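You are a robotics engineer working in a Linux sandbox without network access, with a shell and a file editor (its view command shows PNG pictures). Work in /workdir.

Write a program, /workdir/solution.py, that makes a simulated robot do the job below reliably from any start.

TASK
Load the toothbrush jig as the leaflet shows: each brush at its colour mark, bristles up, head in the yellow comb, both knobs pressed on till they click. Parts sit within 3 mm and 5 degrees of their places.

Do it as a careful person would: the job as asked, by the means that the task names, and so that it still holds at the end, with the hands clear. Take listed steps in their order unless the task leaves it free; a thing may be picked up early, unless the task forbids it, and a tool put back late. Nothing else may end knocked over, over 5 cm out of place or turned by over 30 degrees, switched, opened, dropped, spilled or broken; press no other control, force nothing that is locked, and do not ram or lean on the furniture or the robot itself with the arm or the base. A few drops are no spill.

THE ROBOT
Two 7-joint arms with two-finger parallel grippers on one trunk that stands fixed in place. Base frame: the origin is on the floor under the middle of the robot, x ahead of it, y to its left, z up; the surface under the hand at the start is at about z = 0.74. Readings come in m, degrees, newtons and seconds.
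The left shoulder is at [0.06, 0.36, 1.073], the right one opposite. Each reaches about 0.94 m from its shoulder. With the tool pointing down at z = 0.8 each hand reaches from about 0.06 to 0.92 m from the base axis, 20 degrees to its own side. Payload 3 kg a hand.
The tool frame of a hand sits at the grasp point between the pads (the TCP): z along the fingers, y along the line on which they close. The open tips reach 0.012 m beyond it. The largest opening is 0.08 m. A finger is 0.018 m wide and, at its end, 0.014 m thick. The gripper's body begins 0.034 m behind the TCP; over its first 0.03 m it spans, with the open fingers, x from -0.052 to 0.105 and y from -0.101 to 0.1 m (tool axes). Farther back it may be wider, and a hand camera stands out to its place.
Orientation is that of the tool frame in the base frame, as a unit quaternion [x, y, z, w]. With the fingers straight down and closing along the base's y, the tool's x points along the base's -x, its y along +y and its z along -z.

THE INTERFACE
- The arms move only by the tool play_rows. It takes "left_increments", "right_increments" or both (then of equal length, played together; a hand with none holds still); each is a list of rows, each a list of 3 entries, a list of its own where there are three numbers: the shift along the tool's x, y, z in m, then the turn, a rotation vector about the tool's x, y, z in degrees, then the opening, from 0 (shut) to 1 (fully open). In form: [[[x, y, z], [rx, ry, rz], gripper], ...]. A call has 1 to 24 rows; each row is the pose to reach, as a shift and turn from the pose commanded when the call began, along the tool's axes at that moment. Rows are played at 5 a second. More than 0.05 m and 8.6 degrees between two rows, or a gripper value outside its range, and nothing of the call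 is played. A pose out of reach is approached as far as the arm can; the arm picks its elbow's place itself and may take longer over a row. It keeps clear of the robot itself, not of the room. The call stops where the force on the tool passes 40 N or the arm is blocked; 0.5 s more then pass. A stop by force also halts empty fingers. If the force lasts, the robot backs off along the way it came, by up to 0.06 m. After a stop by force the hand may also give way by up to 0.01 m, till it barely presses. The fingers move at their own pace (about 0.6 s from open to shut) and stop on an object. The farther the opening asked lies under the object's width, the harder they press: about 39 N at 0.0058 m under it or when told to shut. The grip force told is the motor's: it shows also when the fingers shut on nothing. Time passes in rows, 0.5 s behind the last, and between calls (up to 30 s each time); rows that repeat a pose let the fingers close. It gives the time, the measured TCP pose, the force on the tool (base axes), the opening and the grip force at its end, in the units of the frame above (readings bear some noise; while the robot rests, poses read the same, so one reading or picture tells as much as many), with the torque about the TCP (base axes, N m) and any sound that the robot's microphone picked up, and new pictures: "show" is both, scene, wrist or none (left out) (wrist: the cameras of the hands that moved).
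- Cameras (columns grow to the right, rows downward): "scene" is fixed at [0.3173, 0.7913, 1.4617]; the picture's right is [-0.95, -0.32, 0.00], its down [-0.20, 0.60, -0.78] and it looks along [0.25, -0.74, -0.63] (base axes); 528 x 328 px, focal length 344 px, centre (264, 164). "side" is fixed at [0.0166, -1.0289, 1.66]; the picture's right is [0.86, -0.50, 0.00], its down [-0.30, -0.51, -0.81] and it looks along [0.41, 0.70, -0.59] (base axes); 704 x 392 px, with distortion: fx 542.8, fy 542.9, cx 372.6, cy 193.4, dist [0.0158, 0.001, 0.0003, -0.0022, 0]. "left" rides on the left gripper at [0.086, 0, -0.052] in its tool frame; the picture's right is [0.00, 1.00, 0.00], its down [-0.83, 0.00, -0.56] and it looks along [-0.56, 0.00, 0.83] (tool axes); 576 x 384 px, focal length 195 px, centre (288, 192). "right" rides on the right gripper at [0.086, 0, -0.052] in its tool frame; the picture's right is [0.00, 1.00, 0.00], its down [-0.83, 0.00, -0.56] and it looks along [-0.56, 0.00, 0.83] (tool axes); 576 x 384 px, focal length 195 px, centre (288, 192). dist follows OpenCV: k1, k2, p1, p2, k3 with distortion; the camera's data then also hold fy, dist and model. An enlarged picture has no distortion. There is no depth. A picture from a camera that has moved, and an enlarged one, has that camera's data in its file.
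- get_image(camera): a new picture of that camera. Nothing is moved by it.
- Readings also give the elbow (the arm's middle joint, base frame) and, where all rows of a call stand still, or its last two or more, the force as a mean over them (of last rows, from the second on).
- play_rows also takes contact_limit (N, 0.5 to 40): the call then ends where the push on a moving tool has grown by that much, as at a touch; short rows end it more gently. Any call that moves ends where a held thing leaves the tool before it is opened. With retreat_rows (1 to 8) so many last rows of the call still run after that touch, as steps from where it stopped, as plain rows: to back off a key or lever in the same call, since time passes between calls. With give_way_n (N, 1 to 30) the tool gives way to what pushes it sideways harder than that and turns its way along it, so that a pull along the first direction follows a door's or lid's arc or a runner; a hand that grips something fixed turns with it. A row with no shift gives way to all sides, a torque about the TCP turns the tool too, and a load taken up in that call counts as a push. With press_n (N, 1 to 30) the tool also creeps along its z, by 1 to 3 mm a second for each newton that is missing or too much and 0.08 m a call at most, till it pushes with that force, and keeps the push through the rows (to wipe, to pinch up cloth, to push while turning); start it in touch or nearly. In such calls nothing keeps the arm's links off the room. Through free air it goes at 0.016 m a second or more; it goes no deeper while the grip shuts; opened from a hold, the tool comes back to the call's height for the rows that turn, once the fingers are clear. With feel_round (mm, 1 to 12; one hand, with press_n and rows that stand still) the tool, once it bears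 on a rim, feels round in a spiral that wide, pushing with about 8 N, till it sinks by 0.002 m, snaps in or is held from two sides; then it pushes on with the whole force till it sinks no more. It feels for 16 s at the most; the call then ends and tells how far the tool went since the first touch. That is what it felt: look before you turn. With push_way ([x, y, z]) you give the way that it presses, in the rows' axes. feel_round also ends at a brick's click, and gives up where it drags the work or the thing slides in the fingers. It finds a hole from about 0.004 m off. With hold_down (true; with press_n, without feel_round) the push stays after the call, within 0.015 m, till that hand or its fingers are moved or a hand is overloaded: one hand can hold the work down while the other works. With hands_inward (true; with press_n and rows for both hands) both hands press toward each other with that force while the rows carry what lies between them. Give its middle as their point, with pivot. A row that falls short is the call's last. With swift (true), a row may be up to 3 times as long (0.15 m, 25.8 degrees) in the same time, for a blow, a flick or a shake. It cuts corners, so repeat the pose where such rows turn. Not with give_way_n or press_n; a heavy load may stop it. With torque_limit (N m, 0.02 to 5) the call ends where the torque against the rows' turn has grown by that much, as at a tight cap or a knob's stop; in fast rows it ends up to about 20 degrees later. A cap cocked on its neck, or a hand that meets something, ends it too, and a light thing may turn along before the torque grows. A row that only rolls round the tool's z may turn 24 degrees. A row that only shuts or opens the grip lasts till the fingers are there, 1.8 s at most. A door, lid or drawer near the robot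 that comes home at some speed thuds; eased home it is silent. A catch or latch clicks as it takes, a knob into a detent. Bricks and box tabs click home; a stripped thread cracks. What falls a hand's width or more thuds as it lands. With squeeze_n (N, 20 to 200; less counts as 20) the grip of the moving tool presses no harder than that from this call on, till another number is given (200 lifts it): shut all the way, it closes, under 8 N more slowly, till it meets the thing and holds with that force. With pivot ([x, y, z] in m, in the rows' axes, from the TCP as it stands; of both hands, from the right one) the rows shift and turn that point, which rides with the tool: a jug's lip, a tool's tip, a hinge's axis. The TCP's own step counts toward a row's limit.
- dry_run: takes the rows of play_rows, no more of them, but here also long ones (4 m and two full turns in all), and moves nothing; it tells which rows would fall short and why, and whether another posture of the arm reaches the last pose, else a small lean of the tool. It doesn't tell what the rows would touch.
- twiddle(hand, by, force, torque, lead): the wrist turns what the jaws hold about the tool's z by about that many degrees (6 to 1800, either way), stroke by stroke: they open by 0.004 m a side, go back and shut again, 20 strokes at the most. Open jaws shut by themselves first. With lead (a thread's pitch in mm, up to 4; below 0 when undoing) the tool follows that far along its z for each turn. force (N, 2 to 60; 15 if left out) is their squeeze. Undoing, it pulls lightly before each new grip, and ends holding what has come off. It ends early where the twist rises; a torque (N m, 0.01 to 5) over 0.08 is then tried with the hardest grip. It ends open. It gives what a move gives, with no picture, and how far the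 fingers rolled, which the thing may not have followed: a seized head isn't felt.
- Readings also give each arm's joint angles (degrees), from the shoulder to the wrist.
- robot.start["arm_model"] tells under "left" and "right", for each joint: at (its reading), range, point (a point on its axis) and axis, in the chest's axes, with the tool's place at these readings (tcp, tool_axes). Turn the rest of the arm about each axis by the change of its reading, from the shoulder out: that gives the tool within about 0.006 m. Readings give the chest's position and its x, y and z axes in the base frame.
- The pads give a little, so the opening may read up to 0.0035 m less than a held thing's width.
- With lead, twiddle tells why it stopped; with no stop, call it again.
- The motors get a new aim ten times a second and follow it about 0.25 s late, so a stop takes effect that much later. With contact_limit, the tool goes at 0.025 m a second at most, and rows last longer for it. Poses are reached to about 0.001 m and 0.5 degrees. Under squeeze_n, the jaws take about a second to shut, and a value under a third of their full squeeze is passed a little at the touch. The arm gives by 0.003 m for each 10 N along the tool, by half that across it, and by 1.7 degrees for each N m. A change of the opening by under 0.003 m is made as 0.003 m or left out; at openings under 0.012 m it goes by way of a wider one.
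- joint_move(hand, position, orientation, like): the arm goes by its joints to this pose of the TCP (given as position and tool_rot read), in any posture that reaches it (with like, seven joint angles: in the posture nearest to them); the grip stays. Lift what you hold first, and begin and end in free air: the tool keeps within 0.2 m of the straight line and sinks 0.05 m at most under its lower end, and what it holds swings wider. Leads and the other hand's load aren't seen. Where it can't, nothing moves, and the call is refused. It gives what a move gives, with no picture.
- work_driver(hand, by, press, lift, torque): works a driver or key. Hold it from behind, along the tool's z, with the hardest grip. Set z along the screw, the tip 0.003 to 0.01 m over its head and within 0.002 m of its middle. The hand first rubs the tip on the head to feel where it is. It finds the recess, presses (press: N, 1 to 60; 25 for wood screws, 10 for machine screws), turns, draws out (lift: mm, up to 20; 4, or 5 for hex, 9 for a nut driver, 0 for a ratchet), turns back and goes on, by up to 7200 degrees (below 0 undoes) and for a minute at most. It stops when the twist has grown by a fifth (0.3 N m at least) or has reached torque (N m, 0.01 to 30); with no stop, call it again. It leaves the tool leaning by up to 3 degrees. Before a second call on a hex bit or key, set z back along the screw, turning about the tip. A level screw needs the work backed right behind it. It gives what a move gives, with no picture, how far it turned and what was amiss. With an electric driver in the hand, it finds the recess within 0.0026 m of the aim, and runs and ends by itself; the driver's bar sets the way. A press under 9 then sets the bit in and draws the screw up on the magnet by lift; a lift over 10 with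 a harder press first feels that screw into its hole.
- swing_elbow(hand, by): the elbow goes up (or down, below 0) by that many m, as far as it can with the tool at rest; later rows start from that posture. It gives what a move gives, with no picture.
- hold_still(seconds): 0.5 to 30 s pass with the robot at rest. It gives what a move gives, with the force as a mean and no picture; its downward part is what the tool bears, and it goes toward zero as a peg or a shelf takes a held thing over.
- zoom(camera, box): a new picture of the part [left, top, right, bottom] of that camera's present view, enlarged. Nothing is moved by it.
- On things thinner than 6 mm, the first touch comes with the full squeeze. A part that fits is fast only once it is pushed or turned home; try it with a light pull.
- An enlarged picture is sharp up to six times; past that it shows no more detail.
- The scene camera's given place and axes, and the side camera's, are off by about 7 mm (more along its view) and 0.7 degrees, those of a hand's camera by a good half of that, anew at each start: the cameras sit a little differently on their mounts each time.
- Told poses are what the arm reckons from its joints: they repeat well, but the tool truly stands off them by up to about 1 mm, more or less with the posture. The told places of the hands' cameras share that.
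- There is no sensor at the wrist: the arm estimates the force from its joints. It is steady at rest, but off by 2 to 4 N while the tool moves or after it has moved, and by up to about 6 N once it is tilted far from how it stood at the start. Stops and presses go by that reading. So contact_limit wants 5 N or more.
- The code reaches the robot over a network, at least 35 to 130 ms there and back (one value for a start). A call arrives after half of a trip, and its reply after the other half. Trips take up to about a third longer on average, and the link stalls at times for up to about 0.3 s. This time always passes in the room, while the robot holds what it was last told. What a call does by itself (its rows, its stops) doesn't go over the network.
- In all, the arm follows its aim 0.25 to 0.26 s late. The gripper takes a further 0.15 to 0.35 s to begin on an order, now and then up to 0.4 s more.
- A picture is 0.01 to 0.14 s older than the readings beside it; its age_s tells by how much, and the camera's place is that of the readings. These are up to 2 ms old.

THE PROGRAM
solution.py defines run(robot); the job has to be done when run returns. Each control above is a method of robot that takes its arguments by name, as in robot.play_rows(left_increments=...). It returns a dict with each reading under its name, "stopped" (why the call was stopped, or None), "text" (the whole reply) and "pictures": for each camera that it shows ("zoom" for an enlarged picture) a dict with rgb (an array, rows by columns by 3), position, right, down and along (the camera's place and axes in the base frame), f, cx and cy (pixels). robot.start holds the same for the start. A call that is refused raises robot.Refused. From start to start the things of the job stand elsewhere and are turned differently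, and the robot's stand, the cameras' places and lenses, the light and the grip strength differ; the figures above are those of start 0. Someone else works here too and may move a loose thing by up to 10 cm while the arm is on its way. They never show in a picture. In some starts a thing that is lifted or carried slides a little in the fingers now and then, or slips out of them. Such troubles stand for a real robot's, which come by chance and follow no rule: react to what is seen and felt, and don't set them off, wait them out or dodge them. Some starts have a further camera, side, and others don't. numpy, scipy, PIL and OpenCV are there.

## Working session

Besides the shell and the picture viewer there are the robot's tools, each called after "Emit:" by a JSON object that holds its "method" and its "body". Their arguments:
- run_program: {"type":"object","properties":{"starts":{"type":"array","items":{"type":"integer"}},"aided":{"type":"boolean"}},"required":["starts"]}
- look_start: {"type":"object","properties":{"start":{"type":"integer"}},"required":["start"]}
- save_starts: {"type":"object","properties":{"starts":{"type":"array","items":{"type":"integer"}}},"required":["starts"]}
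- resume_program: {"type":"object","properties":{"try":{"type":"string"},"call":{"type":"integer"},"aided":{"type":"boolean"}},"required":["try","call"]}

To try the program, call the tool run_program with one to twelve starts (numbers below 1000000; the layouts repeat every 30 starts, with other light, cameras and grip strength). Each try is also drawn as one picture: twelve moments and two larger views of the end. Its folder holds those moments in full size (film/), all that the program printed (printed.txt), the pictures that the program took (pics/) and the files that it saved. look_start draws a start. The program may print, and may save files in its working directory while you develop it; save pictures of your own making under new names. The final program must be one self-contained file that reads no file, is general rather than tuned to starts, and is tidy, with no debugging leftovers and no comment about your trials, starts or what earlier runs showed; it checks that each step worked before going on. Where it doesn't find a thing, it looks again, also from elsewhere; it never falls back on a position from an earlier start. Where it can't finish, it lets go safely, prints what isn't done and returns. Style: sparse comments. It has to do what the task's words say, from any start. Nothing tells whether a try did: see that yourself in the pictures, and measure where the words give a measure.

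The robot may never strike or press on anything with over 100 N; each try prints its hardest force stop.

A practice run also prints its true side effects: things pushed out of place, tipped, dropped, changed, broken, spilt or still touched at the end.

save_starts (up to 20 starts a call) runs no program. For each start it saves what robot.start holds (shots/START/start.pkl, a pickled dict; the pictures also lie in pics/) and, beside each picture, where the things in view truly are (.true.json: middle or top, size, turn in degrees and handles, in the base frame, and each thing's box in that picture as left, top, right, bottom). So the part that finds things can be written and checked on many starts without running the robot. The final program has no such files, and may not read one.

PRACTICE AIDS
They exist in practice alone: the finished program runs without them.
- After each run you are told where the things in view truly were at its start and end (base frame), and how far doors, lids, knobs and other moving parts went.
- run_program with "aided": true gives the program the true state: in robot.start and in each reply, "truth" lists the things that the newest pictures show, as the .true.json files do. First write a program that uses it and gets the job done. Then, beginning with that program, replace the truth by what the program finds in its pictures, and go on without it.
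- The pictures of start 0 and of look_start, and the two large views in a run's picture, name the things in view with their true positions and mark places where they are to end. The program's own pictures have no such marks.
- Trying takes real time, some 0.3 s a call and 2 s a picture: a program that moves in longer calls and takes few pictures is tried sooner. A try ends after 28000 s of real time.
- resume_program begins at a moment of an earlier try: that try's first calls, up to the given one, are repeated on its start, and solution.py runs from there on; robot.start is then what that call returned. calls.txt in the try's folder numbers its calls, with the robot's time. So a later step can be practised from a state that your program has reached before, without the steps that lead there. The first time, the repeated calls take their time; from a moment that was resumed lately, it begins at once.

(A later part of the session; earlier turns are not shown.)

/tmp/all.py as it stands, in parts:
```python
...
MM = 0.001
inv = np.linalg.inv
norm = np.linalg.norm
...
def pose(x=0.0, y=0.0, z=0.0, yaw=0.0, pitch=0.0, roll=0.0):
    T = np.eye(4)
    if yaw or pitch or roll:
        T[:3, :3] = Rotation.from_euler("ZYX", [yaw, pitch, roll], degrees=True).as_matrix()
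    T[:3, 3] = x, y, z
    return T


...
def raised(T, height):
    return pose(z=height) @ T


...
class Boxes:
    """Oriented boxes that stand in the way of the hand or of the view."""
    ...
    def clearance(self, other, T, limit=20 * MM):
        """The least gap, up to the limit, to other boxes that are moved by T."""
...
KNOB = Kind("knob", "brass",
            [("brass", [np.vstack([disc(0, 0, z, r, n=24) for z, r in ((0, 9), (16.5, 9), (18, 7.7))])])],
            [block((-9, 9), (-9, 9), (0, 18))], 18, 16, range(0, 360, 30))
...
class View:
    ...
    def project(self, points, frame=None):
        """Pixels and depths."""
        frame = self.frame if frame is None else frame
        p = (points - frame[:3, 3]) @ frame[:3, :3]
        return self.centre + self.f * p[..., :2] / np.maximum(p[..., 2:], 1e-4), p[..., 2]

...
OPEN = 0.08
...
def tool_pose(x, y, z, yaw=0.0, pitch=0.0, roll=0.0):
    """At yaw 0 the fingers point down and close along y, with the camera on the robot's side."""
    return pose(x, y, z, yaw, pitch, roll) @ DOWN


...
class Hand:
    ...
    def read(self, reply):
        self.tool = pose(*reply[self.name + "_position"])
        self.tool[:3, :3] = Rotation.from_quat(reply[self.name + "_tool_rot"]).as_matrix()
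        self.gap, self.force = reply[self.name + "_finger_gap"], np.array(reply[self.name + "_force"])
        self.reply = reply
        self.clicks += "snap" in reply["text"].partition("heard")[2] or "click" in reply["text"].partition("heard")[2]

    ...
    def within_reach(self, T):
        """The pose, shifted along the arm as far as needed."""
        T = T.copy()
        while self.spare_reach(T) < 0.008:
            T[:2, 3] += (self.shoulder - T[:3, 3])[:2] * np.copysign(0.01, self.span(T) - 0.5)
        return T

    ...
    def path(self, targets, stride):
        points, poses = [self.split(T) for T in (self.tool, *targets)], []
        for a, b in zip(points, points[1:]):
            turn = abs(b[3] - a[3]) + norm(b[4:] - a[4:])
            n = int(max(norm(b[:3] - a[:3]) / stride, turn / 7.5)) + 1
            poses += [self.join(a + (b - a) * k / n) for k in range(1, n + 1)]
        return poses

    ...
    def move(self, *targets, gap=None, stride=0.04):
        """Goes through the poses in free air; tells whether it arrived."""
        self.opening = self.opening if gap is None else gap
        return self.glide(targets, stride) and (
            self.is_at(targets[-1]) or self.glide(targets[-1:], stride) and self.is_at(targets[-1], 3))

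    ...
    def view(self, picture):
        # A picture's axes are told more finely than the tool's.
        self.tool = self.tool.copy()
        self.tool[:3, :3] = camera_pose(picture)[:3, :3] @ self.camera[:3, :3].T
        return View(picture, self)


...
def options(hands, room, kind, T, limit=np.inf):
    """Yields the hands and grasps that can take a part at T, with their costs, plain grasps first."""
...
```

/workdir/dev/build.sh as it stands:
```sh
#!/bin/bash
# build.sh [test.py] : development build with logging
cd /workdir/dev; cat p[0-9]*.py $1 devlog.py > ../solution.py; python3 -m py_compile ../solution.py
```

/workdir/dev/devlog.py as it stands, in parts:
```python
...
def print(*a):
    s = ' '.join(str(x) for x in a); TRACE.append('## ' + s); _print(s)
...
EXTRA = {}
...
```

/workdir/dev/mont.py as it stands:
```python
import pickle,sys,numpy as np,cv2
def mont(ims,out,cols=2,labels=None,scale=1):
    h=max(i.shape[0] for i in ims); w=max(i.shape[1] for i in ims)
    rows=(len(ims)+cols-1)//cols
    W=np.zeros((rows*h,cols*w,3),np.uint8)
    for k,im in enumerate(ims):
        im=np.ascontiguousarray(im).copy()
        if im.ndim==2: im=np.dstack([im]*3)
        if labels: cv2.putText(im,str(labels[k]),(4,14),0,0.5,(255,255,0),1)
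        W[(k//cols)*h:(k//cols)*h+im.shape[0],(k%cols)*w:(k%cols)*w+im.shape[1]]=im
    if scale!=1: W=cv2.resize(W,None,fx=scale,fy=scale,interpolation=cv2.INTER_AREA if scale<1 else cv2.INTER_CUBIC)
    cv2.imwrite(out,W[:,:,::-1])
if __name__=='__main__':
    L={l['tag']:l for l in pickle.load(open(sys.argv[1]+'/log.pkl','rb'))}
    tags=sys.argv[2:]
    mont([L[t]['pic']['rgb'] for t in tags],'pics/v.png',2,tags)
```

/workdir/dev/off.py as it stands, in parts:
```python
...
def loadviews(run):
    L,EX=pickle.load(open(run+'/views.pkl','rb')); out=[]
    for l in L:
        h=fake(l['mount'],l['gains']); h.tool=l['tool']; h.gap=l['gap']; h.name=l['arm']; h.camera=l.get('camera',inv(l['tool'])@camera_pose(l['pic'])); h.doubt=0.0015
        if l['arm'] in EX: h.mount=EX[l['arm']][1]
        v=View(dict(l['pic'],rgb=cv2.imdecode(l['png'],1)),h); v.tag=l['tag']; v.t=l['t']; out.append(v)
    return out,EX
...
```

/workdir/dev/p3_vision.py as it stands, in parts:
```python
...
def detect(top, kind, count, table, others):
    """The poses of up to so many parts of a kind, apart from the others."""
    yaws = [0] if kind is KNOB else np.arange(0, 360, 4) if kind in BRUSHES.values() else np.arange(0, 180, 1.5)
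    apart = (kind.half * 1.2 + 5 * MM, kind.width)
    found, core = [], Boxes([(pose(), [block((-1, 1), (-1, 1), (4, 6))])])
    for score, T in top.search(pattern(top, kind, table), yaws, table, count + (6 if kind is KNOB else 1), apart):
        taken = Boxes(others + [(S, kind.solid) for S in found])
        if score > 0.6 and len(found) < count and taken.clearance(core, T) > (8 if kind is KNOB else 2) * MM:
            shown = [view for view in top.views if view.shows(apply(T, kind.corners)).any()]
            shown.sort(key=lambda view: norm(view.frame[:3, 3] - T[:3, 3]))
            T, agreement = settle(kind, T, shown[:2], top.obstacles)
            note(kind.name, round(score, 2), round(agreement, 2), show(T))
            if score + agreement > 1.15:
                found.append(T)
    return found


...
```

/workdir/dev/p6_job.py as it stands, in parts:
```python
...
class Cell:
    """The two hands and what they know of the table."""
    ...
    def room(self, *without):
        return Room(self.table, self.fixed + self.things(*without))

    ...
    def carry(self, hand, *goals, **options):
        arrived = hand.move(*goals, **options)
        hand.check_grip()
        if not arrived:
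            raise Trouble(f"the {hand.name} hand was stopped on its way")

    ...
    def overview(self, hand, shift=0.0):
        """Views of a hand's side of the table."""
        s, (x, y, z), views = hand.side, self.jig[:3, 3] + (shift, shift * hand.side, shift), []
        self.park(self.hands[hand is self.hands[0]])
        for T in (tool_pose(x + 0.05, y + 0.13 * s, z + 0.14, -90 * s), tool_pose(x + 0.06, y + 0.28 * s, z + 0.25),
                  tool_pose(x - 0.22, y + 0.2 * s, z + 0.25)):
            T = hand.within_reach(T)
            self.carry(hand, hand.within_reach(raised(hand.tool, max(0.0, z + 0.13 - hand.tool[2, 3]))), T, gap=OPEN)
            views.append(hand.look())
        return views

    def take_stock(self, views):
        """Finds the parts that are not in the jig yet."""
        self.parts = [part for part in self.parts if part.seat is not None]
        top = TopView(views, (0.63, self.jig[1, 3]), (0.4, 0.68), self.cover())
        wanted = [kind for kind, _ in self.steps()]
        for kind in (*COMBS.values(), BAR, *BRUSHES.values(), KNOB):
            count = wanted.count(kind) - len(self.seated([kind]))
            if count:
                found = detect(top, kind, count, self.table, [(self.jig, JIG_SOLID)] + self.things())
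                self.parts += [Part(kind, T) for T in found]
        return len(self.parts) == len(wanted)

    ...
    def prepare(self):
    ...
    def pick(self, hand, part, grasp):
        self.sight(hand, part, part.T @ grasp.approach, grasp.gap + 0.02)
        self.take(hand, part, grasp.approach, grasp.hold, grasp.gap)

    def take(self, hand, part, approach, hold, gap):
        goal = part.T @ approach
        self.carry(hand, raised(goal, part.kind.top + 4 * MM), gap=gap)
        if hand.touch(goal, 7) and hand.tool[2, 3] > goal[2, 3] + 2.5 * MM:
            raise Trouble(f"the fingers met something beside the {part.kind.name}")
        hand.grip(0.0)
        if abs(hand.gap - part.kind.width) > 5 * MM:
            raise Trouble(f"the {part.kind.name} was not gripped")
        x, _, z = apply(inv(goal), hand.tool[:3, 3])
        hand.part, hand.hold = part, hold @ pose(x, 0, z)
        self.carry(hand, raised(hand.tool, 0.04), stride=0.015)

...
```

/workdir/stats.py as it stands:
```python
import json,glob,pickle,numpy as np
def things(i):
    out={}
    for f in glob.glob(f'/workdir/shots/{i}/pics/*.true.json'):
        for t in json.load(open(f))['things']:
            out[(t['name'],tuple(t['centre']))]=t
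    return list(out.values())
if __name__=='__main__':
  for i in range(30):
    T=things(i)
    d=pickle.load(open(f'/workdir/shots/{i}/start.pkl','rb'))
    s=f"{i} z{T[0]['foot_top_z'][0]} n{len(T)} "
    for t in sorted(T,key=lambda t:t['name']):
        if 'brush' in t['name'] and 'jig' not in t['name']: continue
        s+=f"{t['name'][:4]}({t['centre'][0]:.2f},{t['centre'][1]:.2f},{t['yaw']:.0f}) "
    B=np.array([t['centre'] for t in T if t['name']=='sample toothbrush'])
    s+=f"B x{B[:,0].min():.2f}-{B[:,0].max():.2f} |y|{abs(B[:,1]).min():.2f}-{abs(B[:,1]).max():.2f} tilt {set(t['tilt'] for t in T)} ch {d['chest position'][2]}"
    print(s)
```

View /workdir/pics/v.png

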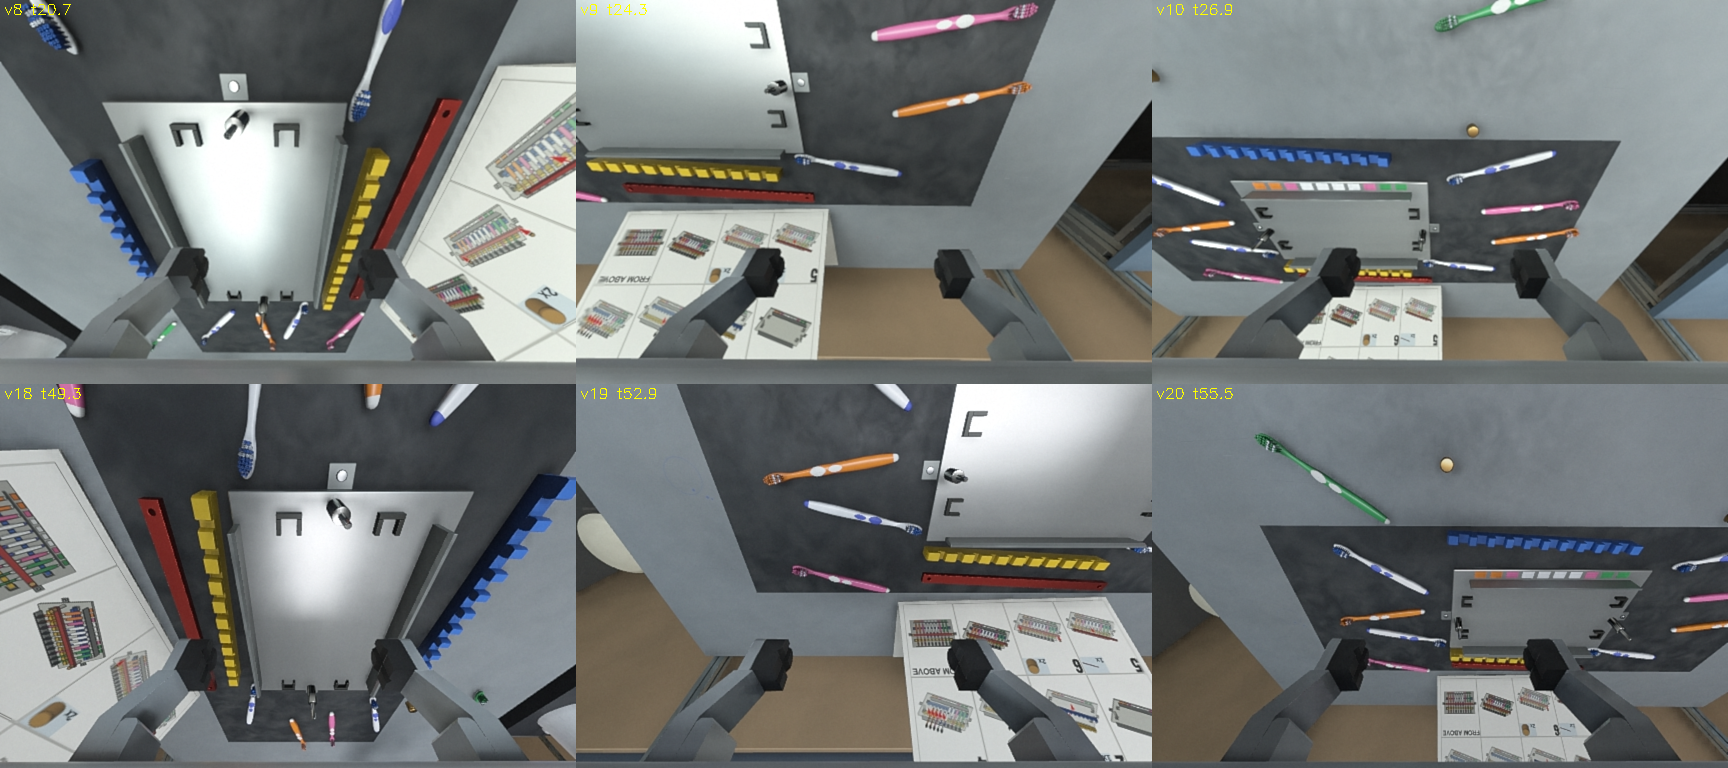

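```bash
cd /workdir/dev; cat > ed.py <<'E'
def sub(f,a,b,n=1):
    s=open(f).read(); assert s.count(a)>=1,(f,a); open(f,'w').write(s.replace(a,b) if n==0 else s.replace(a,b,n))
E
python3 - <<'E'
from ed import sub
sub('p3_vision.py','''        taken = Boxes(others + [(S, kind.solid) for S in found])
        if score > 0.6 and len(found) < count and taken.clearance(core, T) > (8 if kind is KNOB else 2) * MM:
''','''        taken = Boxes(others + [(S, kind.solid) for S in found])
        if score > 0.6 and len(found) < count and taken.clearance(core, T) > (8 if kind is KNOB else 2) * MM:
''')
sub('p3_vision.py','''            if score + agreement > 1.15:''','''            if score + agreement > 1.15 and taken.clearance(core, T) > 0:''')
sub('p6_job.py','''                  tool_pose(x - 0.22, y + 0.2 * s, z + 0.25)):''','''                  tool_pose(x - 0.26, y + 0.24 * s, z + 0.25, 0, 22)):''')
sub('p6_job.py','(0.63, self.jig[1, 3]), (0.4, 0.68)','(0.6, self.jig[1, 3]), (0.44, 0.72)')
sub('p6_job.py','if abs(hand.gap - part.kind.width) > 5 * MM:','if not 0.4 * part.kind.width < hand.gap < part.kind.width + 5 * MM:')
E
cat > t_drop.py <<'E'


def run(robot):
    c = Cell(robot); c.prepare(); EXTRA.update({h.name: (h.jig, h.mount) for h in c.hands}); EXTRA['truth'] = []
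    rng = np.random.default_rng(int(c.jig[0, 3] * 1e7))
    for part in list(c.parts):
        opts = sorted(itertools.islice(options(c.hands, c.room(part), part.kind, part.T, 4), 10), key=lambda o: o[0])
        if not opts: continue
        _, hand, grasp = opts[0]
        try:
            c.pick(hand, part, grasp)
            way = (c.jig - part.T)[:3, 3] * (1, 1, 0); way /= norm(way)
            goal = pose(*way * 0.06) @ raised(hand.tool, 0.045) @ pose(yaw=rng.uniform(-15, 15))
            hand.part = None
            poses = hand.path([raised(hand.tool, 0.045), goal], 0.04)
            rows = []
            for k, T in enumerate(poses):
                s = inv(hand.tool) @ T
                rows.append([s[:3, 3].tolist(), Rotation.from_matrix(s[:3, :3]).as_rotvec(degrees=True).tolist(), 0.6 if k >= 1 else 0.0])
            hand.opening = 0.048
            hand.read(robot.play_rows(**{hand.name + '_increments': rows}))
            x, y = part.T[:2, 3]
            c.carry(hand, hand.within_reach(tool_pose(min(x, 0.8) - 0.03, y, c.table + 0.2)), gap=OPEN)
            r = robot.get_image(camera=hand.name); v = hand.view(r['pictures'][hand.name])
            EXTRA['truth'].append((v.index, part.kind.name, r.get('truth')))
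            tr = r.get('truth'); tr = tr[hand.name] if isinstance(tr, dict) and hand.name in tr else tr
            tr = tr['things'] if isinstance(tr, dict) else tr
            word = {'knob': 'push', 'keeper bar': 'keeper', 'blue comb': 'handle', 'yellow comb': 'neck'}.get(part.kind.name, 'sample')
            t = min((t for t in tr if t['name'].startswith(word)), key=lambda t: norm(np.array(t['centre'][:2]) - (x, y)))
            print(part.kind.name, grasp.along, v.index, t['centre'], t['yaw'], t['tilt'], t['foot_top_z'])
            part.T = pose(*t['centre'][:2], c.table, t['yaw'])
        except (Trouble, ValueError) as t:
            print(t); hand.part = None; hand.move(raised(hand.tool, 0.08), gap=0.05)
    EXTRA['final'] = [v.index for hand in c.hands for v in c.overview(hand)]
E
./build.sh t_drop.py
```

```text
(no output)
```

Emit:
{"method": "run_program", "body": {"starts": [6], "aided": true}}

```text
start 6: the program ran to its end; ended at 365 s after 211 calls; force stops 0; side effects: none; picture: runs/024_start6/film.png
truly, at the start (base frame, m): handle comb middle [0.507, 0.013, 0.753], turned 87.0 degrees; neck comb middle [0.818, 0.027, 0.753], turned -93.0 degrees; sample toothbrush middle [0.323, 0.335, 0.749], turned -76.0 degrees; sample toothbrush middle [0.422, -0.31, 0.749], turned -127.0 degrees; sample toothbrush middle [0.622, 0.431, 0.749], turned 98.0 degrees; sample toothbrush middle [0.569, -0.256, 0.749], turned -123.0 degrees; sample toothbrush middle [0.812, 0.305, 0.749], turned -100.0 degrees; sample toothbrush middle [0.75, -0.231, 0.749], turned 77.0 degrees; sample toothbrush middle [0.532, 0.356, 0.749], turned -73.0 degrees; sample toothbrush middle [0.869, -0.273, 0.749], turned -107.0 degrees; sample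 toothbrush middle [0.684, -0.28, 0.749], turned -81.0 degrees; sample toothbrush middle [0.705, 0.465, 0.749], turned 102.0 degrees; keeper bar middle [0.873, 0.055, 0.745], turned -93.0 degrees; push knob middle [0.468, 0.302, 0.749], turned 119.0 degrees; push knob middle [0.397, -0.146, 0.749], turned -69.0 degrees
truly, at the end (base frame, m): handle comb middle [0.509, 0.015, 0.753], turned 87.0 degrees; neck comb middle [0.813, 0.03, 0.753], turned -92.0 degrees; sample toothbrush middle [0.322, 0.335, 0.749], turned -75.0 degrees; sample toothbrush middle [0.423, -0.309, 0.749], turned -127.0 degrees; sample toothbrush middle [0.621, 0.43, 0.749], turned 98.0 degrees; sample toothbrush middle [0.571, -0.254, 0.749], turned -124.0 degrees; sample toothbrush middle [0.811, 0.302, 0.749], turned -100.0 degrees; sample toothbrush middle [0.749, -0.229, 0.749], turned 77.0 degrees; sample toothbrush middle [0.535, 0.354, 0.749], turned -73.0 degrees; sample toothbrush middle [0.883, -0.278, 0.746], turned -106.0 degrees; sample toothbrush middle [0.684, -0.278, 0.749], turned -82.0 degrees; sample toothbrush middle [0.686, 0.451, 0.746], turned 108.0 degrees; keeper bar middle [0.873, 0.055, 0.745], turned -93.0 degrees; push knob middle [0.505, 0.259, 0.749], turned 125.0 degrees; push knob middle [0.375, -0.121, 0.749], turned 148.0 degrees
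blue comb 0 22 [0.509, 0.015, 0.753] 87.0 0 [0.74, 0.766]
yellow comb 135 24 [0.813, 0.03, 0.753] -92.0 0 [0.74, 0.766]
green brush -8 26 [0.423, -0.309, 0.749] -127.0 0 [0.74, 0.758]
green brush -8 28 [0.322, 0.335, 0.749] -75.0 0 [0.74, 0.758]
pink brush -8 30 [0.621, 0.43, 0.749] 98.0 0 [0.74, 0.758]
pink brush -8 32 [0.883, -0.278, 0.746] -106.0 96 [0.738, 0.755]
orange brush -8 34 [0.684, -0.278, 0.749] -82.0 0 [0.74, 0.758]
orange brush -8 36 [0.686, 0.451, 0.746] 108.0 96 [0.738, 0.755]
white brush -8 38 [0.749, -0.229, 0.749] 77.0 0 [0.74, 0.758]
white brush -8 40 [0.811, 0.302, 0.749] -100.0 0 [0.74, 0.758]
white brush -8 42 [0.535, 0.354, 0.749] -73.0 0 [0.74, 0.758]
white brush -8 44 [0.571, -0.254, 0.749] -124.0 0 [0.74, 0.758]
knob 0 46 [0.505, 0.259, 0.749] 125.0 0 [0.74, 0.758]
knob 0 48 [0.375, -0.121, 0.749] 148.0 87 [0.737, 0.761]
real 199 cpu 26
```

```bash
cd /workdir/dev; python3 - <<'E'
from off import *
V,EX=loadviews('/workdir/runs/024_start6')
ims=[]
for i,p,r in ((32,(0.883,-0.278,0.746),70),(36,(0.686,0.451,0.746),100),(48,(0.375,-0.121,0.749),25),(46,(0.505,0.259,0.749),25)):
    u,v=V[i].project(np.array([p]))[0][0].astype(int)
    im=cv2.getRectSubPix(V[i].rgb,(2*r,r*4//3),(float(u),float(v))); ims.append(cv2.resize(im,(576,384),interpolation=cv2.INTER_CUBIC))
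mont(ims,'/workdir/pics/v.png',2)
E
```

```text
(no output)
```

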